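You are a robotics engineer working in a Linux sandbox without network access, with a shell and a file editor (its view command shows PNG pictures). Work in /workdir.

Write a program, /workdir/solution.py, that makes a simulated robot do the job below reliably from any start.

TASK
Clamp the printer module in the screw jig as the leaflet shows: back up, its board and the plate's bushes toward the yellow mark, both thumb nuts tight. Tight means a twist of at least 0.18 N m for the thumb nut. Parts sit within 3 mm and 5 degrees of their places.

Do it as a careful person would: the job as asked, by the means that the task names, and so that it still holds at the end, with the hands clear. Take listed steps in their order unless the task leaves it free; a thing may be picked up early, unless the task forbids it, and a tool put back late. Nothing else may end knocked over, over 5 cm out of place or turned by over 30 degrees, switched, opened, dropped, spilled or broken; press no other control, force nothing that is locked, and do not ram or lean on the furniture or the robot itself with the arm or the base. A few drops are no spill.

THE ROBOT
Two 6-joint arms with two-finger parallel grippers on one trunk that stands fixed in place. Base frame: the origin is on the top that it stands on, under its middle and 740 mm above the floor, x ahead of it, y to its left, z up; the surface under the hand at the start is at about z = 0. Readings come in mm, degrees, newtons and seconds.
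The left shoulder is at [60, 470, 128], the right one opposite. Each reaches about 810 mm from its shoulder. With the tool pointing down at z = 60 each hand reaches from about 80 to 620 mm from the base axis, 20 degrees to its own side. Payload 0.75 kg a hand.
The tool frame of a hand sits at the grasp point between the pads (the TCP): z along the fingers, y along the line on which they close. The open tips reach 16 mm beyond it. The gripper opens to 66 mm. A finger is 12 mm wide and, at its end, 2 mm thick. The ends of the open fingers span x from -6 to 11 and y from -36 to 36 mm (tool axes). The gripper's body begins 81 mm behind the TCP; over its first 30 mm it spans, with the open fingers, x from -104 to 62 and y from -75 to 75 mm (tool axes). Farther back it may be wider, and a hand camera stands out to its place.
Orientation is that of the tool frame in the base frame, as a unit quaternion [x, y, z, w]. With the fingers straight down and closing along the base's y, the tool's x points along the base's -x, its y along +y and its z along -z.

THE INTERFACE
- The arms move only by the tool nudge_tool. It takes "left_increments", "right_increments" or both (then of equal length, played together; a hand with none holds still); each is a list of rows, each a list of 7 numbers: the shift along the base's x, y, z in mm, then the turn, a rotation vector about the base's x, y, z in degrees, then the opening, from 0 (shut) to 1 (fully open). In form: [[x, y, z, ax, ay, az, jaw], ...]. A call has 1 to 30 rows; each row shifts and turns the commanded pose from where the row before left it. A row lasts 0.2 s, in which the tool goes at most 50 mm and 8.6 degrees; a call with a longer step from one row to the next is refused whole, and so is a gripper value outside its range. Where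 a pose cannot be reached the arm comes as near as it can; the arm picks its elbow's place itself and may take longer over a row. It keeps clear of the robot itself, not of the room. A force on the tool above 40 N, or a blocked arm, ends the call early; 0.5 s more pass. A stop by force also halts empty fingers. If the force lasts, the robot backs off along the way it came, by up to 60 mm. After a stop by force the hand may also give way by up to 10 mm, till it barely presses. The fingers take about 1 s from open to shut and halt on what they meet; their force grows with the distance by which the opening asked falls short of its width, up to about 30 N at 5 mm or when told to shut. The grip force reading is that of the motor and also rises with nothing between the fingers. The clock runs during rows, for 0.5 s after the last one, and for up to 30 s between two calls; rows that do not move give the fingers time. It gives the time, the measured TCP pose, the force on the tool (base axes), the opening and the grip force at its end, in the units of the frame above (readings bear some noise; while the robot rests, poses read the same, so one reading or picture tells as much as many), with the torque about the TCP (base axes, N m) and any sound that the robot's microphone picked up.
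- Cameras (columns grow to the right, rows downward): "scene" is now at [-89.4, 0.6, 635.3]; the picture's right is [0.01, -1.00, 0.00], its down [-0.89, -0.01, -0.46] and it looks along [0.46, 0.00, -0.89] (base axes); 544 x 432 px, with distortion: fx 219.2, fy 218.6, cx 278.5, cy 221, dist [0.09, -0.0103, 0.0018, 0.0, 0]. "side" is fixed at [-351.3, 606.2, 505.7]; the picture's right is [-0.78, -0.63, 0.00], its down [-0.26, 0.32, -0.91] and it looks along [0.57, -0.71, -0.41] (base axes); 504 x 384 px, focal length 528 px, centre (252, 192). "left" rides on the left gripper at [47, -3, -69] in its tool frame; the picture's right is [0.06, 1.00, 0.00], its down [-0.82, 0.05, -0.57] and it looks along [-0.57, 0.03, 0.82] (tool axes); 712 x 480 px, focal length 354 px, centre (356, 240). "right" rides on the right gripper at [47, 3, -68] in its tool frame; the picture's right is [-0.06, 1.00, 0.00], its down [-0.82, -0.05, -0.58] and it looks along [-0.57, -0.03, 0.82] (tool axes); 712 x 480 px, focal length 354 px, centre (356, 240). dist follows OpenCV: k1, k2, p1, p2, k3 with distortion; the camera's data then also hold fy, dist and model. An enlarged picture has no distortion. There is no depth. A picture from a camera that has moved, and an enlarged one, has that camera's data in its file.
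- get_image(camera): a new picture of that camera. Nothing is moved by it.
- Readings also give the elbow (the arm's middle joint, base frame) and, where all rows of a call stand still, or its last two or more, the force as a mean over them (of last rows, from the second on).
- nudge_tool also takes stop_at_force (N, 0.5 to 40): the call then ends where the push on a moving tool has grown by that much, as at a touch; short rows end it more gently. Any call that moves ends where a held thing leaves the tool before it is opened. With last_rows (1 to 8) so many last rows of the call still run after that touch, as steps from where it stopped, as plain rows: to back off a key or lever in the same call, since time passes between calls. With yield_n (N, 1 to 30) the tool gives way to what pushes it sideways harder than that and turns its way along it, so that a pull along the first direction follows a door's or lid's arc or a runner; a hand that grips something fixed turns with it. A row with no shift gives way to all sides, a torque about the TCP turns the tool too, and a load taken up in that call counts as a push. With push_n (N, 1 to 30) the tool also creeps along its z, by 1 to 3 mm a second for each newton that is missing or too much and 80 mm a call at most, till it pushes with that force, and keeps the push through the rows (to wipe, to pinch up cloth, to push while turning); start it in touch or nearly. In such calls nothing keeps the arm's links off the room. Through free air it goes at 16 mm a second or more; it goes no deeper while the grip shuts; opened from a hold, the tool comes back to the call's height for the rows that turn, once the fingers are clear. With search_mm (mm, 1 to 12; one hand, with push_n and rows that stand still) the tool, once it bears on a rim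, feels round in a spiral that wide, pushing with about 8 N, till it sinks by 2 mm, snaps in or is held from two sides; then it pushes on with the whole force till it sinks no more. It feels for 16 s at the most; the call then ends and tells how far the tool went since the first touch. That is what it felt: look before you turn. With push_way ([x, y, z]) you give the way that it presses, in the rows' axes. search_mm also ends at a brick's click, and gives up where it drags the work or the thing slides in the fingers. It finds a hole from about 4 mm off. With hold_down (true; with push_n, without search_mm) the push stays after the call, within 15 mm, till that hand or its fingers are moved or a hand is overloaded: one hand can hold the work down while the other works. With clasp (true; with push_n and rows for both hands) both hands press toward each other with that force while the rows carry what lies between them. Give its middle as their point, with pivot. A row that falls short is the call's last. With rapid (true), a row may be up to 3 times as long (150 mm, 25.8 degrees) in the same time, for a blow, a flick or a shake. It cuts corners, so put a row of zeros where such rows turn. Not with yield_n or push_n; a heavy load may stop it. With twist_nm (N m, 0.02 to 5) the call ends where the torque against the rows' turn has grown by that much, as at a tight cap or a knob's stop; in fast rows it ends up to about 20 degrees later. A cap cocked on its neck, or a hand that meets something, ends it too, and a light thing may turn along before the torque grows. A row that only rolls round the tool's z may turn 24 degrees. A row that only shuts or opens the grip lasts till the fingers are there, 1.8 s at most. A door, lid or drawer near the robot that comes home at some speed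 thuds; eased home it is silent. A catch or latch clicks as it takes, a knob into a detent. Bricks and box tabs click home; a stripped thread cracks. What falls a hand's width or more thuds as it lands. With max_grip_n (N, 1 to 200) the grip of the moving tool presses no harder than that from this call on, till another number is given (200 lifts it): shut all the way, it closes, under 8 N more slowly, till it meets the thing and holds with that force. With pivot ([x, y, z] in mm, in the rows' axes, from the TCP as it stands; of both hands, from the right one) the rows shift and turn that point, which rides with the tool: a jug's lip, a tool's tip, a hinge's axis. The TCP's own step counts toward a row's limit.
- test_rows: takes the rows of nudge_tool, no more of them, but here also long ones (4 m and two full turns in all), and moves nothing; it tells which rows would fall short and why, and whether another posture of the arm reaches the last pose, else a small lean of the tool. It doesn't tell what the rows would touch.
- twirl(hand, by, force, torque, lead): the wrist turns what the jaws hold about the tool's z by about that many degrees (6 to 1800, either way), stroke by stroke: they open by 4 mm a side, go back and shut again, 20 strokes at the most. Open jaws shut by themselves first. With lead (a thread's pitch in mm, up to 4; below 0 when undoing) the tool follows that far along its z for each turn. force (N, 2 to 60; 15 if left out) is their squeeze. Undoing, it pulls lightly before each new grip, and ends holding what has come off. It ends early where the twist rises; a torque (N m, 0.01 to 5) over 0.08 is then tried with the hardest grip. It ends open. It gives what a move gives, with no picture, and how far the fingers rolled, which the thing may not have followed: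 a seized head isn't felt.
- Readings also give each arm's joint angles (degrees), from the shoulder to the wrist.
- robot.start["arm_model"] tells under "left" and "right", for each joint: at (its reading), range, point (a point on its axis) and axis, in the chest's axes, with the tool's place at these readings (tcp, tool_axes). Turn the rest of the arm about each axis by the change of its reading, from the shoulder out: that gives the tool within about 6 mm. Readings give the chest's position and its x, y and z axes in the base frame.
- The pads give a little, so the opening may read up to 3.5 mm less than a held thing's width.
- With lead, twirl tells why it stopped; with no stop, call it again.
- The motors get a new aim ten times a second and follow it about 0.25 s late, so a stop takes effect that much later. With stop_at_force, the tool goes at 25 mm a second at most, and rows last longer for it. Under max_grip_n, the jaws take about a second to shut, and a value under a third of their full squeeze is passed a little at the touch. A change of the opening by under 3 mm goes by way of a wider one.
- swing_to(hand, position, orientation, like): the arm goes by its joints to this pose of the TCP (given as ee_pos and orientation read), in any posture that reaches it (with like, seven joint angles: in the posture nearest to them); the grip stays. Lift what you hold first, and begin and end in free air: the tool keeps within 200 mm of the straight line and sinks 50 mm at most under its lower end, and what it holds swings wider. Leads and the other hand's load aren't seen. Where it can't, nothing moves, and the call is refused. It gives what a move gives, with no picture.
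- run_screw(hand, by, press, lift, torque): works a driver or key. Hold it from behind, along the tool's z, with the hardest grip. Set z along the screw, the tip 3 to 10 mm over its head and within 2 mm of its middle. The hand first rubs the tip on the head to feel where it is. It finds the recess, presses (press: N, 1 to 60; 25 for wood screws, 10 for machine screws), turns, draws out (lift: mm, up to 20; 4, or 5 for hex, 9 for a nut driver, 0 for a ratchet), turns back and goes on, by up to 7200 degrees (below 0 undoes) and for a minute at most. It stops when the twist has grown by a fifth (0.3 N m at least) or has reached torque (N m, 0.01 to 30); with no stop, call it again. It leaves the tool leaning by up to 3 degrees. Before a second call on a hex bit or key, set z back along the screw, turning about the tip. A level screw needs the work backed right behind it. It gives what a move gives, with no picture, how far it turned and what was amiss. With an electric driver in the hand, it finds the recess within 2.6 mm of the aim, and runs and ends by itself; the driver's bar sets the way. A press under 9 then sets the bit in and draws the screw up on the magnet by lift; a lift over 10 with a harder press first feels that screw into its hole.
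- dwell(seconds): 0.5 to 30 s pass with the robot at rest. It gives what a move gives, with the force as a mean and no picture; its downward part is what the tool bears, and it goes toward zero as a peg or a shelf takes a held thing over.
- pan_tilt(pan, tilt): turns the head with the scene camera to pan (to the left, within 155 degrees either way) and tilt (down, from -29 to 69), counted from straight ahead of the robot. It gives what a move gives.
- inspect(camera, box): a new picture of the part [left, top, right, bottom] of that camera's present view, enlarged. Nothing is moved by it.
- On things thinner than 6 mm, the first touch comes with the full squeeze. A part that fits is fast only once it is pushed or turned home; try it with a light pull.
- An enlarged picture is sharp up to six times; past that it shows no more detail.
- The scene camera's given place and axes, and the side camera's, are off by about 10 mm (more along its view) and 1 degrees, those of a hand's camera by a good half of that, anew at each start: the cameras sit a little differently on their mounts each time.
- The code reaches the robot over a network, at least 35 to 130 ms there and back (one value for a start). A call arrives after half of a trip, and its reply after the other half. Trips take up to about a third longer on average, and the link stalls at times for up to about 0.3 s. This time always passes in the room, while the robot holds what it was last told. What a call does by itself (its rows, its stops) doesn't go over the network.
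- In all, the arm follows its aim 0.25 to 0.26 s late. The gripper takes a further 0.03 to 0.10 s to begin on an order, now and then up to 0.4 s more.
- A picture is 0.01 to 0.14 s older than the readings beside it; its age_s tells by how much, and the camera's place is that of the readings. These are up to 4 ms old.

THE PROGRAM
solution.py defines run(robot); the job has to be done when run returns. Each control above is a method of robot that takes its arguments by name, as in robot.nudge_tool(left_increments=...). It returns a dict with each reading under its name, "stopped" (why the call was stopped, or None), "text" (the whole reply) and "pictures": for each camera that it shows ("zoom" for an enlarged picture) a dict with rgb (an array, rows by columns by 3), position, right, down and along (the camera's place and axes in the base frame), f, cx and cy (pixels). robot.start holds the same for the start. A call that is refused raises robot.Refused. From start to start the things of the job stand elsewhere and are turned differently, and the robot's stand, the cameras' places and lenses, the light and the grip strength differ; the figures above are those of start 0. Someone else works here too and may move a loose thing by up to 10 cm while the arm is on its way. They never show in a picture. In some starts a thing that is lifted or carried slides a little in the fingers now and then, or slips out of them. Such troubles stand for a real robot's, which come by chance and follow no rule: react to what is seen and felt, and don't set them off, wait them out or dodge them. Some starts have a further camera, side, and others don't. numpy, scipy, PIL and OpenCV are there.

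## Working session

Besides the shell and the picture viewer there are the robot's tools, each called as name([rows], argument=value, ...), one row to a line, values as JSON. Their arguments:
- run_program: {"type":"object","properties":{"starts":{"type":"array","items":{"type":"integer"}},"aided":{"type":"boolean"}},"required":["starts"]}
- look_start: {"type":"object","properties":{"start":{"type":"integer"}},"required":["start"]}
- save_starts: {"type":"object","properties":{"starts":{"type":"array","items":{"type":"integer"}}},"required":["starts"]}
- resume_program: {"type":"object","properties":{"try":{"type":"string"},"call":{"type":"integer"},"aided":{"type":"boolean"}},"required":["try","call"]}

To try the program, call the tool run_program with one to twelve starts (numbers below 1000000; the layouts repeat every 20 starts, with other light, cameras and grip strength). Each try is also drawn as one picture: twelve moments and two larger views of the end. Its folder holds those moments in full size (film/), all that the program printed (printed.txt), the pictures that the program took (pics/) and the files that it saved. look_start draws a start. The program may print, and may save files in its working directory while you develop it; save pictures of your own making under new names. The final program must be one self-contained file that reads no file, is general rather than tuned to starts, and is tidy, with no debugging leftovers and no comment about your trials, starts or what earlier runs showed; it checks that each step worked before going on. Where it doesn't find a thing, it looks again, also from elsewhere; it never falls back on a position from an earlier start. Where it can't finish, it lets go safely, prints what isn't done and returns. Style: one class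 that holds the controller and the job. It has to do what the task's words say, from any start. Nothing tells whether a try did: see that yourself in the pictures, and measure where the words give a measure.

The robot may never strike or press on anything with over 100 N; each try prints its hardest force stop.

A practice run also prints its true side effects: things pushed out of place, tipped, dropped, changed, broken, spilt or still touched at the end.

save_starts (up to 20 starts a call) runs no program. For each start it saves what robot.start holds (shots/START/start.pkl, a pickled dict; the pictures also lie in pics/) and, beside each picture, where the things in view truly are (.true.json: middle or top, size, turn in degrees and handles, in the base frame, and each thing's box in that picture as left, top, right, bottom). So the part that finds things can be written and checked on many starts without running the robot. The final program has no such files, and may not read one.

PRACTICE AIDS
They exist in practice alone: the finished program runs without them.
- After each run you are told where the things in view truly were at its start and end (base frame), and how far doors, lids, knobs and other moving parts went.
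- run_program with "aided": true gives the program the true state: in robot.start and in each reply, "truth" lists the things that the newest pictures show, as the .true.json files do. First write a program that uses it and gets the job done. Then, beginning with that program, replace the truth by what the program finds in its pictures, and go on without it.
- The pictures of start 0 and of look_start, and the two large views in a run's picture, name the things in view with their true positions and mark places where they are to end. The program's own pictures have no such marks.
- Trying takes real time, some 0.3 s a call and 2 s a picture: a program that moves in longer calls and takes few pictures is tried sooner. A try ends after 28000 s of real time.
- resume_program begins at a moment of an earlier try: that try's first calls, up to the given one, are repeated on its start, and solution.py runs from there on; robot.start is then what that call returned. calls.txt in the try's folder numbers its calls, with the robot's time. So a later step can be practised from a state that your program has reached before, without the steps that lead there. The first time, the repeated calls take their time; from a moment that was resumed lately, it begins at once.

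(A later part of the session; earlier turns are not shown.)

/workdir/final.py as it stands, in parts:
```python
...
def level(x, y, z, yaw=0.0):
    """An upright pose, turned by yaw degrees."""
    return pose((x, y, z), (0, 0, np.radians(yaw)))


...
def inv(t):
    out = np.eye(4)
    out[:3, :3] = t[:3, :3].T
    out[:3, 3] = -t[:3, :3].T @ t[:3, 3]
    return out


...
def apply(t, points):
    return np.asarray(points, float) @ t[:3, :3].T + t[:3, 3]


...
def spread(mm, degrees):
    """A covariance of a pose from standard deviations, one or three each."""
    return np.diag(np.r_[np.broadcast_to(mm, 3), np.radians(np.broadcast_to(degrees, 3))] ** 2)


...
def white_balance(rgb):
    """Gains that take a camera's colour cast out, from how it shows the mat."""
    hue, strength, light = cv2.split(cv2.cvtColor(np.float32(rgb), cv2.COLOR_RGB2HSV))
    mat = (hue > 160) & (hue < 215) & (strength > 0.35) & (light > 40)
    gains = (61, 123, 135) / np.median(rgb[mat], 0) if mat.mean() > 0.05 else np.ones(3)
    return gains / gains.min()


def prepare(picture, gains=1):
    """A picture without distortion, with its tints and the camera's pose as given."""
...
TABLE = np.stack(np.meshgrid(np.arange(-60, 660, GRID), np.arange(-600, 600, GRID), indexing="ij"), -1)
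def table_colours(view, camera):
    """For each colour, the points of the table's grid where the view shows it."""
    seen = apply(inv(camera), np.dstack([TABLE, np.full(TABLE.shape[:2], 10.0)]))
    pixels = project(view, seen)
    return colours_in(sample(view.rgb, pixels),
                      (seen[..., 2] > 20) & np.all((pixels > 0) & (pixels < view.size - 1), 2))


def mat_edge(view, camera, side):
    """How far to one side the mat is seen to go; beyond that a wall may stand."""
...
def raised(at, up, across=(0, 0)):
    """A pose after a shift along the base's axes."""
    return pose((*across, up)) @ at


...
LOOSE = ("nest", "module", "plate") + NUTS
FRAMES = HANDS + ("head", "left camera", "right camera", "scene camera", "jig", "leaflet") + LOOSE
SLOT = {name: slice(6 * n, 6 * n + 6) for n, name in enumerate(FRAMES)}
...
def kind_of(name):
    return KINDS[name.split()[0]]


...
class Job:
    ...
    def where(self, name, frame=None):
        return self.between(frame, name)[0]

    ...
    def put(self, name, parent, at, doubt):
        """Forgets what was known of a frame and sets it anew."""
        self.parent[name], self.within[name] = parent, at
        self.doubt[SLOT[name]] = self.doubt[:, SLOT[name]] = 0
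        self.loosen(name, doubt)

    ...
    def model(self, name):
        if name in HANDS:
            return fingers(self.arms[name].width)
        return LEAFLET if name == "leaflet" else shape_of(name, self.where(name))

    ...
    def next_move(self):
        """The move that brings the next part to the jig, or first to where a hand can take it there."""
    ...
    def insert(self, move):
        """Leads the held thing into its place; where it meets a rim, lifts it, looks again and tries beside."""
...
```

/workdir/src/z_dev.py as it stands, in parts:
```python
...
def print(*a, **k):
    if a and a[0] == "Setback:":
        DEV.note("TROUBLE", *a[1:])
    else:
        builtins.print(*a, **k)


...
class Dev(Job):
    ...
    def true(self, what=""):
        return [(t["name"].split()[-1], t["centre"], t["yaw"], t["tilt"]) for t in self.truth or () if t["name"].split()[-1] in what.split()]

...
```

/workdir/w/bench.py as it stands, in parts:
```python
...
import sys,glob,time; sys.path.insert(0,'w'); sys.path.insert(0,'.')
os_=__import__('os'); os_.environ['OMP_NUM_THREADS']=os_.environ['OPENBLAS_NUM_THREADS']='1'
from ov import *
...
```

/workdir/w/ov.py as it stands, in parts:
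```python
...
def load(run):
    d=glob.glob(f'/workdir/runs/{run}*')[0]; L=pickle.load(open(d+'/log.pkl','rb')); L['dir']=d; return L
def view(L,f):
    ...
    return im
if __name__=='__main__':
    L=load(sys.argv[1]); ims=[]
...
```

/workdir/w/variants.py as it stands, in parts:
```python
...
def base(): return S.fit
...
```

View /workdir/w/m.png

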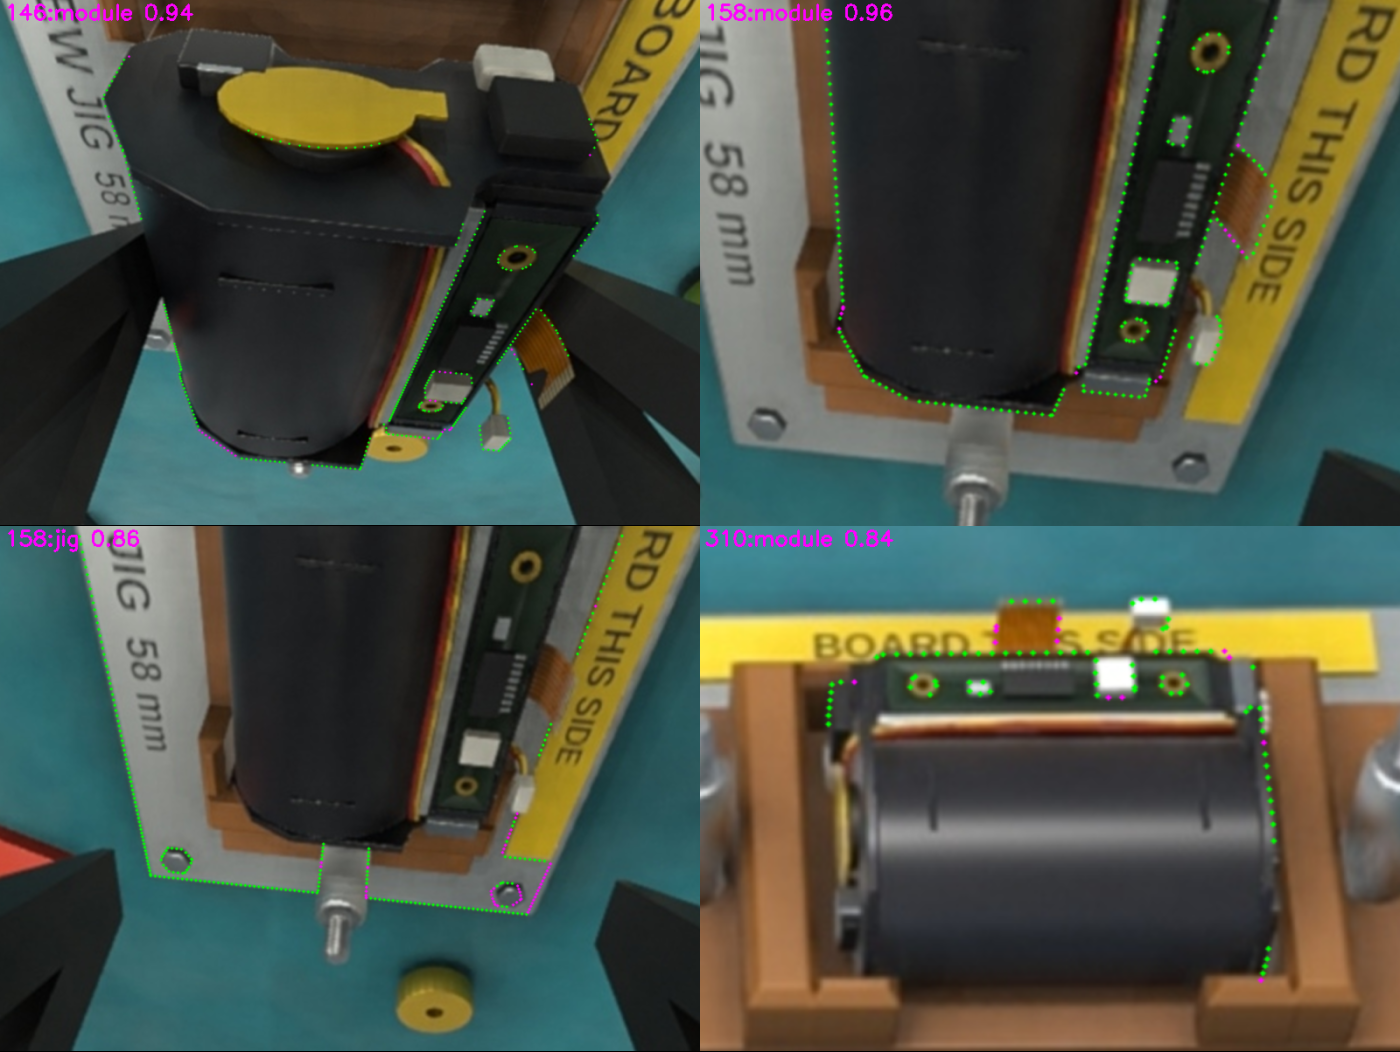

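```bash
cd /workdir && ls w; python3 - <<'E'
import json,glob
for s in (0,4):
    j=json.load(open(glob.glob(f'shots/{s}/pics/*scene.true.json')[0]))
    for t in (j if isinstance(j,list) else j.get('things',j)): print(t)
E
nproc; free -g
```

```text
C.pkl
J.pkl
M0.pkl
P.pkl
P2.pkl
a.png
a1.py
a2.py
a3.py
a4.py
a5.py
a6.pkl
a6.py
a7.py
a8.py
a9.py
b.png
b1.py
b2.py
b3.py
b4.py
ba.py
bench.pkl
bench.py
bench_make.py
bench_res
body.py
c1.py
c2.py
c3.py
c4.py
c5.py
cal.py
camerr.py
col1.npy
col1.py
col2.npy
col2.py
col3.py
d1.py
e1.py
e2.py
e3.py
e4.py
e40.py
e41.py
e42.py
e43.py
e44.py
ed.py
extra.py
f1.py
f2.py
f3.py
f4.py
final_before.py
forearm.py
h1.txt
h2.txt
held.py
hole.py
hole2.py
hole3.py
holes.pkl
jf.py
jn.py
kin.py
lg.py
look.py
m.png
m1.png
m2.png
masks.py
masks2.py
masks3.py
mkstate.py
models.py
mont.py
nb.py
nestpick.py
o1.txt
ov.py
ovm.py
pb.py
plot.py
rect.py
refit.py
rel.py
slips.py
stat.py
sup.py
sv.py
t1.py
t10.py
t11.py
t2.py
t3.py
t4.py
t5.py
t6.py
t7.py
t8.py
t9.py
tl.py
txt.py
variants.py
vis.py
wall.py
wall2.py
wire.py
xbase.py
{'name': 'module nest', 'centre': [175.0, 164.0, 11.0], 'size': [140.0, 70.0, 21.0], 'yaw': -137.0, 'tilt': 0, 'foot_top_z': [0.0, 21.0], 'box': [207, 219, 253, 265]}
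{'name': 'bare printer module', 'centre': [300.0, 241.0, 16.0], 'size': [71.0, 62.0, 32.0], 'yaw': 87.0, 'tilt': 180, 'foot_top_z': [0.0, 32.0], 'box': [197, 193, 223, 214]}
{'name': 'guide plate', 'centre': [329.0, -197.0, 11.0], 'size': [140.0, 47.0, 22.0], 'yaw': -39.0, 'tilt': 0, 'foot_top_z': [0.0, 22.0], 'box': [324, 181, 359, 216]}
{'name': 'thumb nut', 'centre': [115.0, -110.0, 8.0], 'size': [28.0, 28.0, 16.0], 'yaw': 167.0, 'tilt': 0, 'foot_top_z': [0.0, 16.0], 'box': [316, 253, 327, 264]}
{'name': 'thumb nut', 'centre': [367.0, -41.0, 8.0], 'size': [28.0, 28.0, 16.0], 'yaw': 12.0, 'tilt': 0, 'foot_top_z': [0.0, 16.0], 'box': [291, 184, 299, 192]}
{'name': 'screw jig leaflet', 'centre': [531.0, 17.0, 133.0], 'size': [420.0, 193.0, 265.0], 'yaw': -91.0, 'tilt': 0, 'foot_top_z': [0.0, 265.0], 'box': [210, 68, 346, 174]}
{'name': 'solder reel', 'centre': [465.0, -410.0, 15.0], 'size': [54.0, 54.0, 29.0], 'yaw': 130.0, 'tilt': 0, 'foot_top_z': [0.0, 29.0], 'box': [389, 154, 410, 172]}
{'name': 'top case', 'centre': [265.0, 500.0, 16.0], 'size': [86.0, 139.0, 32.0], 'yaw': -88.0, 'tilt': 0, 'foot_top_z': [0.0, 32.0], 'box': [102, 195, 146, 236]}
{'name': 'pink display cloth', 'centre': [544.0, 438.0, 20.0], 'corners': [[456.0, 539.0, 6.0], [552.0, 313.0, 1.0], [585.0, 303.0, 1.0], [543.0, 542.0, 15.0]], 'top_z': 72.0, 'box': [127, 130, 201, 169]}
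{'name': 'module nest', 'centre': [246.0, 227.0, 11.0], 'size': [140.0, 70.0, 21.0], 'yaw': 58.0, 'tilt': 0, 'foot_top_z': [0.0, 21.0], 'box': [149, 234, 210, 278]}
{'name': 'bare printer module', 'centre': [436.0, 131.0, 16.0], 'size': [71.0, 62.0, 32.0], 'yaw': 85.0, 'tilt': 180, 'foot_top_z': [0.0, 32.0], 'box': [206, 184, 232, 205]}
{'name': 'guide plate', 'centre': [184.0, -243.0, 11.0], 'size': [140.0, 47.0, 22.0], 'yaw': 66.0, 'tilt': 0, 'foot_top_z': [0.0, 22.0], 'box': [329, 248, 387, 282]}
{'name': 'thumb nut', 'centre': [430.0, -131.0, 8.0], 'size': [28.0, 28.0, 16.0], 'yaw': 49.0, 'tilt': 0, 'foot_top_z': [0.0, 16.0], 'box': [300, 188, 308, 198]}
{'name': 'thumb nut', 'centre': [354.0, -232.0, 8.0], 'size': [28.0, 28.0, 16.0], 'yaw': -166.0, 'tilt': 0, 'foot_top_z': [0.0, 16.0], 'box': [335, 206, 346, 216]}
{'name': 'screw jig leaflet', 'centre': [608.0, -111.0, 133.0], 'size': [420.0, 193.0, 265.0], 'yaw': -90.0, 'tilt': 0, 'foot_top_z': [0.0, 265.0], 'box': [217, 65, 365, 180]}
{'name': 'top case', 'centre': [315.0, 400.0, 16.0], 'size': [86.0, 139.0, 32.0], 'yaw': -88.0, 'tilt': 0, 'foot_top_z': [0.0, 32.0], 'box': [90, 213, 138, 262]}
{'name': 'pink display cloth', 'centre': [594.0, 338.0, 20.0], 'corners': [[506.0, 439.0, 6.0], [602.0, 213.0, 1.0], [635.0, 203.0, 1.0], [593.0, 442.0, 15.0]], 'top_z': 72.0, 'box': [116, 142, 202, 185]}
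2
               total        used        free      shared  buff/cache   available
Mem:               3           0           3           0           0           3
Swap:              0           0           0
```

```bash
cd /workdir && cat w/t7.py; cat w/ed.py; cat build.sh; cat src/x6.py src/x7.py
```

```text
"""offline: resting guesses for the module in logged close views. t7.py RUN:n ..."""
import sys; sys.path.insert(0,'w'); sys.path.insert(0,'.')
from ov import *
np.set_printoptions(precision=1,suppress=True,linewidth=200)
ims=[]
for a in sys.argv[1:]:
    run,n=a.split(':'); L=load(run); f=[f for f in L['fits'] if f['n']==int(n)][0]; v=view(L,f); cam=S.inv(f['frames'][None])
    spots=S.patches(S.table_colours(v,cam),'black',(64,64)); res=[]
    for x,y,_ in spots[:2]:
        for g in S.KINDS['module'].rests:
            m=S.shape_of('module',g[0])
            for at in S.matches(v,cam,m,np.array([x,y,10]),g,0)[:4]:
                turn=S.adjoint(S.pose(turn=S.twist(at)[3:]))
                s=S.fit(v,m,S.inv(cam)@at,turn.T@S.ON_TABLE@turn+S.spread(.6,.5),[]); res.append((s.support*(s.count>24),s,m,at))
    res.sort(key=lambda r:-r[0]); print(a,np.array(spots)[:,:2].tolist(),[(round(float(r[0]),2),r[3][2,:3].round().astype(int).tolist()) for r in res[:4]])
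    if res: ims.append(draw(v,res[0][1],txt=a[9:]+' %.2f'%res[0][0],m=res[0][2]))
mont(ims,'w/m.png',min(len(ims),3),480)
def sub(path, a, b, n=1):
    s=open(path).read(); assert s.count(a)==n, (a, s.count(a)); open(path,'w').write(s.replace(a,b))
A,B,C,Z='src/a_vis.py','src/b_things.py','src/c_job.py','src/z_dev.py'
#!/bin/sh
cd /workdir
cat src/a_vis.py src/b_things.py src/c_job.py > final.py
if [ "$1" = final ]; then cp final.py solution.py; else cat final.py src/z_dev.py $1 > solution.py; fi
python3 -c "import solution"


class Dropper(Dev):
    dropped = 0

    def screw_on(self, move):
        if self.dropped == 0 and len(self.tight) == self.when:
            self.dropped = 1
            x, y = self.rng.uniform(-70, 70), self.rng.uniform(-20, 32)
            up = max(STUD_TOP + 16 - move.place[2, 3], 26)
            across = (self.where("jig")[:3, :3] @ (x - move.place[0, 3], y, 0))[:2]
            self.travel(move.hand, self.feasible(move.hand, self.over(move, up, across)), 4)
            self.note("TROUBLE", "dropping at", x, y)
            self.grip(move.hand, 48)
            self.call("dwell", seconds=1.0)
            raise RuntimeError("dropped")
        super().screw_on(move)


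def run(robot):
    job = Dropper(robot)
    job.rng = np.random.default_rng(int(abs(robot.start["left_ee_pos"][0]) * 1000 + abs(robot.start["right_ee_pos"][1]) * 77))
    job.when = job.rng.integers(2)
    try:
        job.work()
    except Exception:
        print(traceback.format_exc())
    job.finish()


def run(robot):
    """dev: turns the module front up, then lets the job's own planner right it"""
    job, name = Dev(robot), "module"
    kind = kind_of(name)
    rng = np.random.default_rng(int(abs(robot.start["left_ee_pos"][0]) * 1000 + abs(robot.start["right_ee_pos"][1]) * 77))
    first, seq = rng.integers(2), []
    def resurvey():
        job.done = dict.fromkeys(("nest", "plate") + NUTS)
        keep = {n: job.done.pop(n) for n in ("plate",)}
        last = [tuple(job.where(name)[:3, 3] * (1, 1, 0))] if name in job.within else []
        job.done = {}
        job.forget(name); job.look_round(); ok = job.find(name, last)
        seq.append(tuple(job.where(name)[2, :3].round(1).tolist()) if ok else None)
        return ok
    try:
        job.survey()
        for h in HANDS:
            job.calibrate(h)
        def topplers(att):
            return [(pose(kind.middle) @ inv(att) @ pitched(-lean) @ DOWN @ level(0, 0, d, t) @ pose(-TIP), (t == 0) + (d < 2) / 2) for lean in (37, 44) for d in (5, 1.5) for t in (0, 180)]
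        for n in range(5):
            at, spots, moves = job.where(name), job.spots(name, 6, 100, 100), []
            if at[2, 2] < -0.9:
                break
            tilt = np.degrees(np.arccos(np.clip(at[2, 2], -1, 1)))
            job.strains = {}
            onward = [job.plan(name, s @ lying(kind, pitched(90)), None, [s @ lying(kind, pitched(172))], topplers(pitched(90))).cost for s in spots]
            good = [s for s, c in zip(spots, onward) if c < min(onward) + 4] if tilt < 20 else spots
            for spin in [level(0, 0, 0, t) for t in (0, 180)]:
                x, y = (at @ inv(spin))[2, :2]
                if abs(y) < 0.14 and x < 0.1:
                    moves.append(job.plan(name, at, None, [s @ lying(kind, pitched(tilt + 82) @ spin) for s in good], topplers(pitched(tilt) @ spin)))
            m = min(moves, key=lambda m: m.cost)
            if m.cost > 14:
                job.note("TROUBLE", "no toppling plan", m.cost)
                if tilt > 20:
                    break
                m = job.plan(name, at, None, spots[:16], kind.grasps)
            job.note("TOPPLE", name, tilt, m.cost, m.hand)
            try:
                job.look_over(m); job.pick(m); job.set_down(m)
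            except RuntimeError as e:
                job.note("TROUBLE", "toppling", e)
                job.let_go()
            if not resurvey():
                break
        job.note("TOPPLED")
        seq.append("|")
        for n in range(6):
            if name not in job.within or upright(job.where(name)):
                break
            try:
                job.strains = {}
                t = time.time()
                m = job.righting(name)
                job.note("RIGHT", name, m.cost, m.hand, m.place[:3, 3], m.place[2, 2], "%.0fs" % (time.time() - t))
                job.look_over(m); job.pick(m); job.set_down(m)
            except RuntimeError as e:
                job.note("TROUBLE", e)
                job.let_go()
            resurvey()
    except Exception:
        print(traceback.format_exc())
    print("sequence", seq)
    job.finish()
```

```bash
cd /workdir && grep -l "is not where it was" runs/0[234]*/notes.txt | wc -l; python3 - <<'E'
import glob,re,numpy as np
for f in sorted(glob.glob('runs/0[234]*/notes.txt')):
    L=open(f).read().split('\n')
    for i,l in enumerate(L):
        m=re.search(r'TROUBLE the (.*) is not where it was',l)
        if m:
            name=m.group(1)
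            a=[x for x in L[:i] if 'PLAN '+name in x]; b=[x for x in L[i:] if 'FIND '+name.split()[0] in x and 'True' in x][:2 if 'nut' in name else 1]
            g=lambda s: np.array(re.search(r'\[([^\]|]*)\]',s.split(']',1)[1]).group(1).split(),float)
            if a and b:
                p=g(a[-1]); print(f.split('/')[1],name,p[:2].round(),[(g(x)[:2].round().tolist(),round(np.linalg.norm(g(x)-p))) for x in b])
E
cat w/mkstate.py | head -40
```

```text
53
022_start103 nest [124. 177.] [([186.0, 256.0], 100)]
022_start114 module [413. 123.] [([441.0, 70.0], 60)]
022_start114 module [322. -90.] [([314.0, -88.0], 13)]
022_start114 module [314. -88.] [([320.0, -90.0], 10)]
022_start117 nut 1 [ 139. -129.] [([139.0, -129.0], 0), ([139.0, -129.0], 0)]
022_start117 nut 1 [ 139. -129.] [([139.0, -129.0], 0), ([139.0, -129.0], 0)]
022_start117 nut 1 [ 139. -129.] [([139.0, -129.0], 0), ([139.0, -129.0], 0)]
022_start117 nut 1 [ 139. -129.] [([139.0, -129.0], 0), ([139.0, -129.0], 0)]
022_start117 nut 1 [ 139. -129.] [([139.0, -129.0], 0), ([139.0, -129.0], 0)]
022_start117 nut 1 [ 139. -129.] [([139.0, -129.0], 0), ([139.0, -129.0], 0)]
022_start117 nut 1 [ 139. -129.] [([139.0, -129.0], 0)]
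022_start138 nest [261. 345.] [([176.0, 325.0], 87)]
022_start157 nut 1 [ 140. -125.] [([140.0, -125.0], 0), ([140.0, -125.0], 0)]
022_start157 nut 1 [ 140. -125.] [([140.0, -125.0], 0), ([140.0, -125.0], 0)]
022_start157 nut 1 [ 140. -125.] [([140.0, -125.0], 0), ([106.0, -83.0], 55)]
022_start157 nut 1 [106. -83.] [([106.0, -83.0], 0), ([100.0, -66.0], 18)]
022_start157 nut 1 [100. -66.] [([100.0, -66.0], 0), ([100.0, -66.0], 0)]
022_start157 nut 1 [100. -66.] [([100.0, -66.0], 0), ([100.0, -66.0], 0)]
022_start157 nut 1 [100. -66.] [([100.0, -66.0], 0), ([101.0, -67.0], 1)]
026_start117 nut 2 [ 142. -127.] [([142.0, -127.0], 0)]
026_start160 nest [176. 169.] [([141.0, 236.0], 76)]
027_start119 module [232.  96.] [([302.0, 71.0], 75)]
027_start162 nest [ 44. 217.] [([99.0, 144.0], 92)]
027_start170 nest [301. 183.] [([321.0, 267.0], 87)]
027_start174 plate [ 165. -322.] [([250.0, -298.0], 88)]
032_start127 plate [165. -84.] [([88.0, -126.0], 87)]
032_start139 plate [ 281. -451.] [([336.0, -409.0], 70)]
032_start140 plate [ 309. -212.] [([230.0, -194.0], 81)]
032_start319 nest [ 74. 182.] [([75.0, 121.0], 61)]
033_start1000 nut 1 [364. -40.] [([114.0, -112.0], 261), ([363.0, 32.0], 72)]
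033_start1001 module [435.  49.] [([384.0, 98.0], 71)]
033_start1003 nest [108. 172.] [([166.0, 240.0], 89)]
033_start1004 nut 1 [ 71. 109.] [([71.0, 109.0], 0), ([71.0, 109.0], 1)]
033_start1004 nut 1 [ 71. 109.] [([71.0, 109.0], 0), ([71.0, 109.0], 0)]
033_start1004 nut 1 [ 71. 109.] [([71.0, 109.0], 0), ([70.0, 108.0], 1)]
033_start1004 nut 1 [ 70. 108.] [([70.0, 108.0], 0), ([85.0, 92.0], 21)]
033_start1004 nut 1 [ 70. 108.] [([85.0, 92.0], 21), ([82.0, -95.0], 204)]
033_start1007 nut 1 [ 347. -180.] [([400.0, -218.0], 66), ([458.0, -13.0], 201)]
033_start1008 module [409. 159.] [([406.0, 235.0], 77)]
033_start1009 module [339. 228.] [([279.0, 262.0], 68)]
033_start1011 nest [243. 218.] [([298.0, 279.0], 82)]
034_start1014 nut 2 [326. -32.] [([318.0, -31.0], 8), ([318.0, -34.0], 8)]
034_start1014 nut 2 [318. -31.] [([318.0, -34.0], 3), ([317.0, -34.0], 3)]
034_start1014 nut 2 [318. -34.] [([317.0, -34.0], 1), ([317.0, -31.0], 3)]
034_start1014 nut 2 [317. -34.] [([317.0, -31.0], 3), ([317.0, -31.0], 3)]
034_start1014 nut 2 [317. -31.] [([317.0, -31.0], 1), ([316.0, -31.0], 2)]
034_start1014 nut 2 [317. -31.] [([316.0, -31.0], 2), ([317.0, -31.0], 1)]
034_start1014 nut 2 [316. -31.] [([317.0, -31.0], 1), ([325.0, -32.0], 11)]
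034_start1014 nut 2 [317. -31.] [([325.0, -32.0], 10), ([325.0, -32.0], 10)]
034_start1014 nut 2 [325. -32.] [([325.0, -32.0], 0), ([325.0, -32.0], 0)]
034_start1014 nut 2 [325. -32.] [([325.0, -32.0], 0)]
034_start1015 nut 1 [322. -89.] [([329.0, -92.0], 8)]
034_start1017 nut 2 [ 145. -126.] [([169.0, 32.0], 160), ([186.0, -60.0], 77)]
034_start1019 plate [ 268. -452.] [([288.0, -390.0], 66)]
034_start1019 nut 1 [ 209. -150.] [([213.0, -153.0], 5), ([211.0, -144.0], 6)]
034_start1019 nut 1 [ 213. -153.] [([211.0, -144.0], 9), ([208.0, -150.0], 6)]
034_start1019 nut 1 [ 211. -144.] [([208.0, -150.0], 7), ([210.0, -150.0], 7)]
034_start1019 nut 1 [ 208. -150.] [([210.0, -150.0], 2), ([209.0, -150.0], 2)]
034_start1019 nut 1 [ 210. -150.] [([209.0, -150.0], 0), ([209.0, -151.0], 1)]
034_start1019 nut 1 [ 209. -150.] [([209.0, -151.0], 1), ([209.0, -150.0], 2)]
034_start1019 nut 1 [ 209. -151.] [([209.0, -150.0], 2), ([208.0, -151.0], 1)]
034_start1019 nut 1 [ 209. -150.] [([208.0, -151.0], 1)]
034_start1022 module [310. 230.] [([271.0, 312.0], 91)]
034_start1024 nut 1 [ 354. -232.] [([299.0, -218.0], 56), ([227.0, -331.0], 162)]
038_start3002 module [313. 242.] [([244.0, 200.0], 81)]
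038_start3003 nest [127. 174.] [([35.0, 192.0], 93)]
038_start3005 nest [233. 145.] [([182.0, 139.0], 52)]
038_start3017 nest [199. 256.] [([236.0, 304.0], 61)]
039_start3111 module [426. 164.] [([468.0, 210.0], 63)]
039_start3114 plate [ 175. -321.] [([174.0, -321.0], 1)]
039_start3114 plate [ 174. -321.] [([174.0, -321.0], 0)]
039_start3116 nest [ 107. -138.] [([27.0, -157.0], 82)]
039_start3120 nest [181. 174.] [([159.0, 224.0], 54)]
039_start3122 nest [ 45. 204.] [([13.0, 137.0], 75)]
045_start26 nut 1 [254.  -4.] [([254.0, -4.0], 0), ([255.0, -4.0], 1)]
045_start26 nut 1 [254.  -4.] [([255.0, -4.0], 1), ([255.0, -4.0], 1)]
045_start26 nut 1 [255.  -4.] [([255.0, -4.0], 0), ([255.0, -4.0], 0)]
045_start26 nut 1 [255.  -4.] [([255.0, -4.0], 0), ([255.0, -4.0], 0)]
045_start26 nut 1 [255.  -4.] [([255.0, -4.0], 0), ([255.0, -4.0], 0)]
045_start26 nut 1 [255.  -4.] [([255.0, -4.0], 0), ([254.0, -4.0], 0)]
045_start26 nut 1 [255.  -4.] [([254.0, -4.0], 1), ([255.0, -4.0], 0)]
045_start26 nut 1 [254.  -4.] [([255.0, -4.0], 0), ([255.0, -4.0], 1)]
045_start26 nut 1 [255.  -4.] [([255.0, -4.0], 0), ([254.0, -4.0], 0)]
045_start26 nut 1 [255.  -4.] [([254.0, -4.0], 1)]
046_start4004 plate [ 189. -258.] [([142.0, -334.0], 89)]
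046_start4005 module [442. 135.] [([464.0, 215.0], 83)]
"""usage: mkstate.py RUN CALL -> writes src/state.py with the small state embedded (development only)"""
import pickle, sys, base64, zlib, numpy as np
s = pickle.load(open(f"runs/{sys.argv[1]}/state_{sys.argv[2]}.pkl", "rb"))
for a in s["arms"].values():
    a.lens.rgb = a.lens.tints = None
s["overview"].rgb = s["overview"].tints = None
s["masks"] = {"mat": s["masks"]["mat"].astype(np.uint8)}
b = base64.b64encode(zlib.compress(pickle.dumps(s))).decode()
open("src/state.py", "w").write(f'''

def restored(robot):
    import base64, zlib
    job = Dev.__new__(Dev)
    job.__dict__.update(pickle.loads(zlib.decompress(base64.b64decode("{b}"))))
    job.robot, job.reply, job.log, job.fits = robot, robot.start, [], []
    return job
''')
print(len(b))
```

```bash
cd /workdir && ls -d runs/03[589]_* runs/046_* | sed 's/.*start//' | awk '{print $1%20, $1}' | sort -n | awk '{a[$1]=a[$1]" "$2} END{for(k in a) print k, a[k]}' | sort -n; head -30 runs/046_start4004/notes.txt | cut -c1-200; head -20 runs/046_start4004/calls.txt | cut -c1-150; ls runs/046_start4004/pics | head -20; cat runs/046_start4004/pics/005_scene.json
```

```text
0  3000 3120 4000
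1  3001 3121 4001
2  3002 3122 4002
3  3003 4003
4  3004 4004
5  3005 4005
6  3006 4006
7  3007 4007
8  2008 3108 4008
9  2009 3109 4009
10  2010 3110 4010
11  2011 3111 4011
12  2012 3112
13  2013 3013 3033
14  2014 3114
15  2015 3115
16  2016 3116
17  2017 3017
18  2018 3118
19  2019 3019
[2|5]     step l 305.2 left [ 0.07  1.6   0.01  0.34  0.11 -0.11] lag [-0.21 -1.65  0.03 -0.11 -0.03 -0.35] F [9.1, -4.0, 4.3]
[4|8]     step r 187.8 left [-1.1   0.27 -1.88 -0.11  0.34 -0.11] lag [-0.01 -1.64  0.39 -0.16 -0.25  0.08] F [9.5, 3.6, 5.0]
[7|9] FIND jig True [ 312.28 -113.65   -0.  ] up [ 0. -0.  1.] tilt 0 4 [(0.95, 7), (0.95, 7), (0.94, 7)] 3.1s true []
[8|9] FIND nest True [246.57 205.54  -0.01] up [ 0. -0.  1.] tilt 0 4 [(0.93, 8), (0.93, 8), (0.93, 8)] 2.8s true []
[9|9] FIND module True [432.01 106.39   0.  ] up [ 0. -0.  1.] tilt 0 16 [(0.94, 9), (0.93, 9), (0.42, 9)] 3.9s true []
[10|9] FIND plate True [ 186.99 -267.73    0.02] up [-0. -0.  1.] tilt 0 4 [(1.0, 10), (1.0, 10), (0.38, 10)] 3.9s true []
[11|9] FIND nut 1 True [ 349.72 -255.37   -0.  ] up [-0.  0.  1.] tilt 0 6 [(0.95, 11), (0.75, 11), (0.54, 11)] 2.1s true []
[13|9] FIND nut 2 True [ 427.26 -154.81   -0.  ] up [-0.  0.  1.] tilt 0 12 [(0.97, 12), (0.95, 13), (0.92, 12)] 4.6s true []
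[14|17] grip left 20 -> 20.3 0.0
[15|17]   see left l sup 0.92 n 252 sur 1.81 [ 2.09  4.72 -4.62  0.21  0.21  0.45] 
[16|19] grip left 66 -> 65.9 0.1
[17|19]   see left l sup 0.95 n 262 sur 1.5 [-0.38  0.23  1.    0.4   0.07  0.47] 
[18|20] grip right 20 -> 20.4 0.0
[19|20]   see right r sup 1.0 n 238 sur 2.55 [ 2.09  5.16  5.97 -0.54 -0.71  0.11] 
[20|22] grip right 66 -> 65.8 0.0
[21|22]   see right r sup 0.83 n 201 sur 0.92 [-0.2   0.    0.55 -0.18 -0.34  0.09] 
[23|24] PLAN nest [246.87 205.36  -0.01] left cost 0.0 grasp [-43.7   3.4  25. ] [-0. -1. -0.] to None [147. -51.   0.] 5.6s
[25|30]     step l 165.3 left [-1.33 -1.35 -0.03 -0.26 -0.04  0.19] lag [ 0.4  -0.26  0.21 -0.01 -0.4   0.22] F [1.4, -1.1, 5.4]
[26|30]   see nest l sup 0.94 n 231 sur 1.49 [ -9.17 -12.64   1.43  -0.24  -0.2   -0.34] 
[27|32]     step l 63.3 left [-0.72 -0.03 -1.82  0.11  0.25 -0.03] lag [-0.12  0.08  0.24  0.11 -0.39 -0.13] F [-0.6, -0.9, 4.3]
[28|32]   see nest l sup 0.94 n 253 sur 2.23 [-3.66 -1.16 -0.83  1.33 -1.33 -0.16] 
[29|33]     step l 42.4 left [-0.17 -0.11 -0.23  0.01 -0.18  0.09] lag [-0.   -0.13  0.29 -0.01 -0.5   0.22] F [1.9, -1.4, 5.3]
[30|33]   see nest l sup 0.93 n 242 sur 1.62 [-0.7  -0.17 -1.68  0.13 -0.24  0.12] 
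[31|35]     step l 6.8 left [-0.6  -0.3   0.05 -0.11 -0.13  0.  ] lag [ 0.05 -0.24  0.39 -0.04 -0.59  0.33] F [0.6, -2.2, 4.9]
[32|37]     step l 25.0 left [ 0.39 -0.33  0.03  0.18  0.23 -0.04] lag [ 0.2   0.09 -0.05  0.01 -0.09  0.08] F [1.6, -0.6, 5.4]
[34|39] grip left 0 -> 11.5 33.1
[35|41]     step l 25.0 left [ 0.07 -0.12  0.49 -0.11 -0.18 -0.06] lag [ 0.14 -1.85 -0.75 -0.1   0.1   0.15] F [-0.2, -0.4, -9.0]
[36|41]   see nest l sup 0.94 n 216 sur 0.9 [ 0.24 -0.52 -1.05  0.69 -0.54 -0.12] 
[37|43]     step l 20.0 left [-0.88  0.52  0.11 -0.03  0.03  0.06] lag [ 0.17 -1.94 -0.61 -0.05  0.16  0.21] F [0.5, 0.0, -9.5]
[38|44]     step l 42.4 left [ 1.03 -1.68 -0.67 -0.04  0.05 -0.12] lag [ 0.2  -1.43 -1.04  0.02  0.08  0.09] F [0.6, -0.1, -7.9]
1 0.8 s swing_to
2 4.6 s nudge_tool
3 5.4 s swing_to
4 8.2 s nudge_tool
5 9.4 s pan_tilt
6 9.5 s get_image
7 10.4 s inspect
8 11.3 s inspect
9 11.7 s inspect
10 13.7 s inspect
11 14.2 s inspect
12 14.6 s inspect
13 14.9 s inspect
14 16.8 s nudge_tool
15 16.9 s get_image
16 18.6 s nudge_tool
17 18.7 s get_image
18 20.4 s nudge_tool
19 20.4 s get_image
20 22.5 s nudge_tool
000_left.json
000_left.png
000_right.json
000_right.png
000_scene.json
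000_scene.png
000_side.json
000_side.png
007_scene.json
007_scene.png
008_zoom.json
008_zoom.png
009_zoom.json
009_zoom.png
010_zoom.json
010_zoom.png
011_zoom.json
011_zoom.png
012_zoom.json
012_zoom.pngcat: runs/046_start4004/pics/005_scene.json: No such file or directory
```

```bash
cd /workdir && cat runs/046_start4004/pics/007_scene.json; echo; cat > w/reach.py <<'E'
"""offline: plans for parts that someone has moved. reach.py part-of-layouts nparts"""
import sys,pickle,glob,json,time,re; sys.path.insert(0,'.'); sys.path.insert(0,'w')
import os; os.environ['OMP_NUM_THREADS']='1'; os.environ['OPENBLAS_NUM_THREADS']='1'
import final as S, numpy as np, cv2
from types import SimpleNamespace as N
cv2.setNumThreads(1)
np.set_printoptions(precision=1,suppress=True,linewidth=200)
RUNS={}
for d in sorted(glob.glob('runs/03[589]_*')+glob.glob('runs/046_*')):
    if os.path.exists(d+'/log.pkl'): RUNS[int(d.split('start')[1])%20]=d
def corners(t,grow=0):
    c=np.array(t['centre'][:2]); s=np.array(t['size'][:2])/2+grow; R=S.level(0,0,0,t['yaw'])[:2,:2]
    return np.array([c+R@(s*(a,b)) for a,b in((1,1),(1,-1),(-1,-1),(-1,1))],np.float32)
class Off(S.Job):
    def look_round(self,*a): 
        mat=self.mat0.copy()
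        for n in S.LOOSE:
            if n not in self.done:
                p=S.apply(self.where(n),S.kind_of(n).model.corners)[:,:2]
                cv2.fillConvexPoly(mat,cv2.convexHull(((p-S.TABLE[0,0])/S.GRID)[:,::-1].round().astype(np.int32)),0)
        self.masks={'mat':mat}
def make(L):
    d=RUNS[L]; log=pickle.load(open(d+'/log.pkl','rb'))
    job=Off(N(start=pickle.load(open(f'shots/{L}/start.pkl','rb'))))
    f=[f for f in log['fits'] if f['name']=='left'][0]; base=S.inv(f['frames'][None])
    for n in ('jig','leaflet')+S.LOOSE:
        if n in f['frames']: job.put(n,None,base@f['frames'][n],S.spread(1,1))
    pj=sorted(glob.glob(d+'/pics/*_scene.json'))[1]; p=json.load(open(pj)); p['rgb']=cv2.imread(pj[:-4]+'png')[...,::-1]
    v=S.prepare(p,S.white_balance(p['rgb'])); cam=base@f['frames']['scene camera']
    mat=S.table_colours(v,cam)['mat']
    for arm in job.arms.values(): arm.room=max(S.ELBOW_ROOM,S.mat_edge(v,cam,np.sign(arm.points[1,1]))-115)
    for n in S.LOOSE:
        p=S.apply(job.where(n),S.kind_of(n).model.corners)[:,:2]; m=np.zeros_like(mat)
        cv2.fillConvexPoly(m,cv2.convexHull(((p-S.TABLE[0,0])/S.GRID)[:,::-1].round().astype(np.int32)),1)
        mat=np.maximum(mat,cv2.dilate(m,np.ones((9,9))))
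    job.mat0=mat; job.truth=json.load(open(glob.glob(f'shots/{L}/pics/*scene.true.json')[0]))
    if not isinstance(job.truth,list): job.truth=job.truth['things']
    job.first={n:job.where(n) for n in S.LOOSE}
    return job
def free(job,name,shift):
    ts=[t for t in job.truth if 'size' in t]
    me=min([t for t in ts if name.split()[0] in t['name'].split()[-1]],key=lambda t:np.linalg.norm(t['centre'][:2]-job.first[name][:2,3]))
    c=corners(me,3)+np.float32(shift); mid=c.mean(0)
    if not 80<np.hypot(*mid)<620: return False
    gone=[n.split()[0] for n in job.done]
    others=[corners(t) for t in ts if t is not me and t['name'].split()[-1] not in gone]+[S.apply(job.where('jig'),[(90*a,60*b,0) for a,b in((1,1),(1,-1),(-1,-1),(-1,1))])[:,:2].astype(np.float32)]
    if any(cv2.intersectConvexConvex(c,o)[0]>0 for o in others): return False
    return all(cv2.pointPolygonTest(c,p,True)<-r for p,r in(((0,0),50),((60,470),85),((60,-470),85)))
def setup(job,name):
    job.done={}; job.failed=[]
    for n in S.LOOSE: job.put(n,None,job.first[n],S.spread(1,1))
    for n in S.LOOSE[:min(3,S.LOOSE.index(name))]:
        job.done[n]=S.kind_of(n).places[0]; job.put(n,'jig',job.done[n],S.spread(1,1))
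def play(job,name):
    seq=[]; job.look_round()
    for _ in range(7):
        try: m=job.next_move()
        except RuntimeError as e: return seq+['FAIL'],False
        if m.name==name: seq.append((m.hand[0],round(float(m.cost),1),'J' if m.frame else m.place[:2,3].round().tolist()))
        job.last=m
        job.put(m.name,m.frame,m.place,S.spread(1,1))
        if m.frame:
            job.done[m.name]=m.place
            if m.name==name: return seq,True
    return seq+['LOOP'],False
if __name__=='__main__':
    out=[]; names=sys.argv[3].split(',') if len(sys.argv)>3 else S.LOOSE
    for L in range(int(sys.argv[1]),20,2):
        job=make(L)
        for name in names:
            for r,k in((98,0),(70,.5)):
                for a in (np.arange(10)+k)*np.pi/5:
                    shift=r*np.array([np.cos(a),np.sin(a)]); setup(job,name)
                    if not free(job,name,shift): continue
                    at=S.raised(job.first[name],0,shift); job.put(name,None,at,S.spread(1,1))
                    t=time.time(); seq,ok=play(job,name)
                    out.append(dict(L=L,name=name,shift=shift,at=at,seq=seq,ok=ok))
                    if not ok: print(L,name,at[:2,3],'yaw %.0f'%np.degrees(np.arctan2(at[1,0],at[0,0])),seq,flush=True)
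        pickle.dump(out,open(f'w/reach{sys.argv[2]}_{sys.argv[1]}.pkl','wb')); print('layout',L,len(out),flush=True)
E
./build.sh; (python3 w/reach.py 0 a > w/reach0.txt 2>&1 &) ; (python3 w/reach.py 1 a > w/reach1.txt 2>&1 &); sleep 240; cat w/reach0.txt w/reach1.txt
```

```text
{"position": [-85.8, 0.0, 638.5], "right": [0.0006, -1.0, 0.0], "down": [-0.8659, -0.0005, -0.5002], "along": [0.5002, 0.0003, -0.8659], "f": 209.9, "cx": 278.5, "cy": 221.0, "fy": 209.4, "dist": [0.09, -0.0103, 0.0018, 0.0, 0], "model": "radial", "age_s": 0.03}
layout 0 66
layout 2 150
4 module [462.8  13.5] yaw -95 ['FAIL']
4 plate [ 107.9 -325.4] yaw 65 ['FAIL']
4 plate [ 156.9 -361. ] yaw 65 ['FAIL']
layout 4 217
layout 1 55
layout 3 121
layout 5 173
layout 7 237
layout 9 306
```

```bash
cd /workdir && sleep 330; cat w/reach0.txt w/reach1.txt
```

```text
layout 0 66
layout 2 150
4 module [462.8  13.5] yaw -95 ['FAIL']
4 plate [ 107.9 -325.4] yaw 65 ['FAIL']
4 plate [ 156.9 -361. ] yaw 65 ['FAIL']
layout 4 217
layout 6 288
layout 8 361
layout 10 420
Traceback (most recent call last):
  File "/workdir/w/reach.py", line 69, in <module>
    job=make(L)
  File "/workdir/w/reach.py", line 28, in make
    pj=sorted(glob.glob(d+'/pics/*_scene.json'))[1]; p=json.load(open(pj)); p['rgb']=cv2.imread(pj[:-4]+'png')[...,::-1]
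       ~~~~~~~~~~~~~~~~~~~~~~~~~~~~~~~~~~~~~~~~~^^^
IndexError: list index out of range
layout 1 55
layout 3 121
layout 5 173
layout 7 237
layout 9 306
layout 11 374
Traceback (most recent call last):
  File "/workdir/w/reach.py", line 69, in <module>
    job=make(L)
  File "/workdir/w/reach.py", line 28, in make
    pj=sorted(glob.glob(d+'/pics/*_scene.json'))[1]; p=json.load(open(pj)); p['rgb']=cv2.imread(pj[:-4]+'png')[...,::-1]
       ~~~~~~~~~~~~~~~~~~~~~~~~~~~~~~~~~~~~~~~~~^^^
IndexError: list index out of range
```

```bash
cd /workdir && python3 - <<'E'
import sys; sys.path.insert(0,'w'); from ed import *
R='w/reach.py'
sub(R,'''    pj=sorted(glob.glob(d+'/pics/*_scene.json'))[1]; p=json.load(open(pj)); p['rgb']=cv2.imread(pj[:-4]+'png')[...,::-1]
    v=S.prepare(p,S.white_balance(p['rgb'])); cam=base@f['frames']['scene camera']
    mat=S.table_colours(v,cam)['mat']
''','''    job.truth=json.load(open(glob.glob(f'shots/{L}/pics/*scene.true.json')[0]))
    pj=sorted(glob.glob(d+'/pics/*_scene.json'))[1:]
    if pj:
        p=json.load(open(pj[0])); p['rgb']=cv2.imread(pj[0][:-4]+'png')[...,::-1]
        v=S.prepare(p,S.white_balance(p['rgb'])); cam=base@f['frames']['scene camera']
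        mat=S.table_colours(v,cam)['mat']
    else:
        p=job.robot.start['pictures']['scene']; v=S.prepare(p,S.white_balance(p['rgb'])); cam=v.given
        mat=((np.abs(S.TABLE[...,1])<420)&(S.TABLE[...,0]>40)).astype(np.float32)
        for c in [corners(t,8) for t in job.truth if 'size' in t]+[S.apply(job.where('jig'),[(95*a,65*b,0) for a,b in((1,1),(1,-1),(-1,-1),(-1,1))])[:,:2]]:
            cv2.fillConvexPoly(mat,((c-S.TABLE[0,0])/S.GRID)[:,::-1].round().astype(np.int32),0)
''')
sub(R,"for L in range(int(sys.argv[1]),20,2):","for L in range(int(sys.argv[1]),20,2):")
E
(python3 w/reach.py 12 a > w/reach0.txt 2>&1 &) ; (python3 w/reach.py 13 a > w/reach1.txt 2>&1 &); sleep 300; cat w/reach0.txt w/reach1.txt
```

```text
layout 12 62
layout 14 136
layout 16 203
layout 18 254
layout 13 58
layout 15 133
layout 17 207
19 plate [ 184.4 -443.8] yaw 83 ['FAIL']
layout 19 280
```

```bash
cd /workdir && cat > w/reach2.py <<'E'
import sys; sys.path.insert(0,'w')
from reach import *
out=sum([pickle.load(open(f,'rb')) for f in glob.glob(f'w/reach{sys.argv[1]}_*.pkl')],[])
print(len(out))
from collections import Counter
for name in S.LOOSE:
    o=[x for x in out if x['name']==name]; worst=[max([s[1] for s in x['seq'] if s!='FAIL' and s!='LOOP'],default=99) for x in o]
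    print(name,len(o),'fail',sum(not x['ok'] for x in o),'len',sorted(Counter(len(x['seq']) for x in o).items()),'worst>4,8,12',[sum(w>k for w in worst) for k in(4,8,12)])
for x in out:
    w=max([s[1] for s in x['seq'] if s!='FAIL' and s!='LOOP'],default=99)
    if w>7 or len(x['seq'])>2: print(x['L'],x['name'],x['at'][:2,3],'yaw %.0f'%np.degrees(np.arctan2(x['at'][1,0],x['at'][0,0])),x['seq'])
E
python3 w/reach2.py a
```

```text
1328
nest 261 fail 0 len [(1, 246), (2, 15)] worst>4,8,12 [1, 0, 0]
module 282 fail 1 len [(1, 282)] worst>4,8,12 [2, 1, 1]
plate 248 fail 3 len [(1, 245), (2, 3)] worst>4,8,12 [5, 5, 3]
nut 1 272 fail 0 len [(1, 240), (2, 32)] worst>4,8,12 [0, 0, 0]
nut 2 265 fail 0 len [(1, 228), (2, 37)] worst>4,8,12 [1, 0, 0]
14 plate [ 108.  -342.9] yaw 14 [('r', 9.2, 'J')]
4 module [462.8  13.5] yaw -95 ['FAIL']
4 plate [ 107.9 -325.4] yaw 65 ['FAIL']
4 plate [ 156.9 -361. ] yaw 65 ['FAIL']
4 plate [ 146.  -324.4] yaw 65 [('r', 10.7, 'J')]
8 module [462.1 121.3] yaw -91 [('l', 7.3, 'J')]
19 plate [ 184.4 -443.8] yaw 83 ['FAIL']
```

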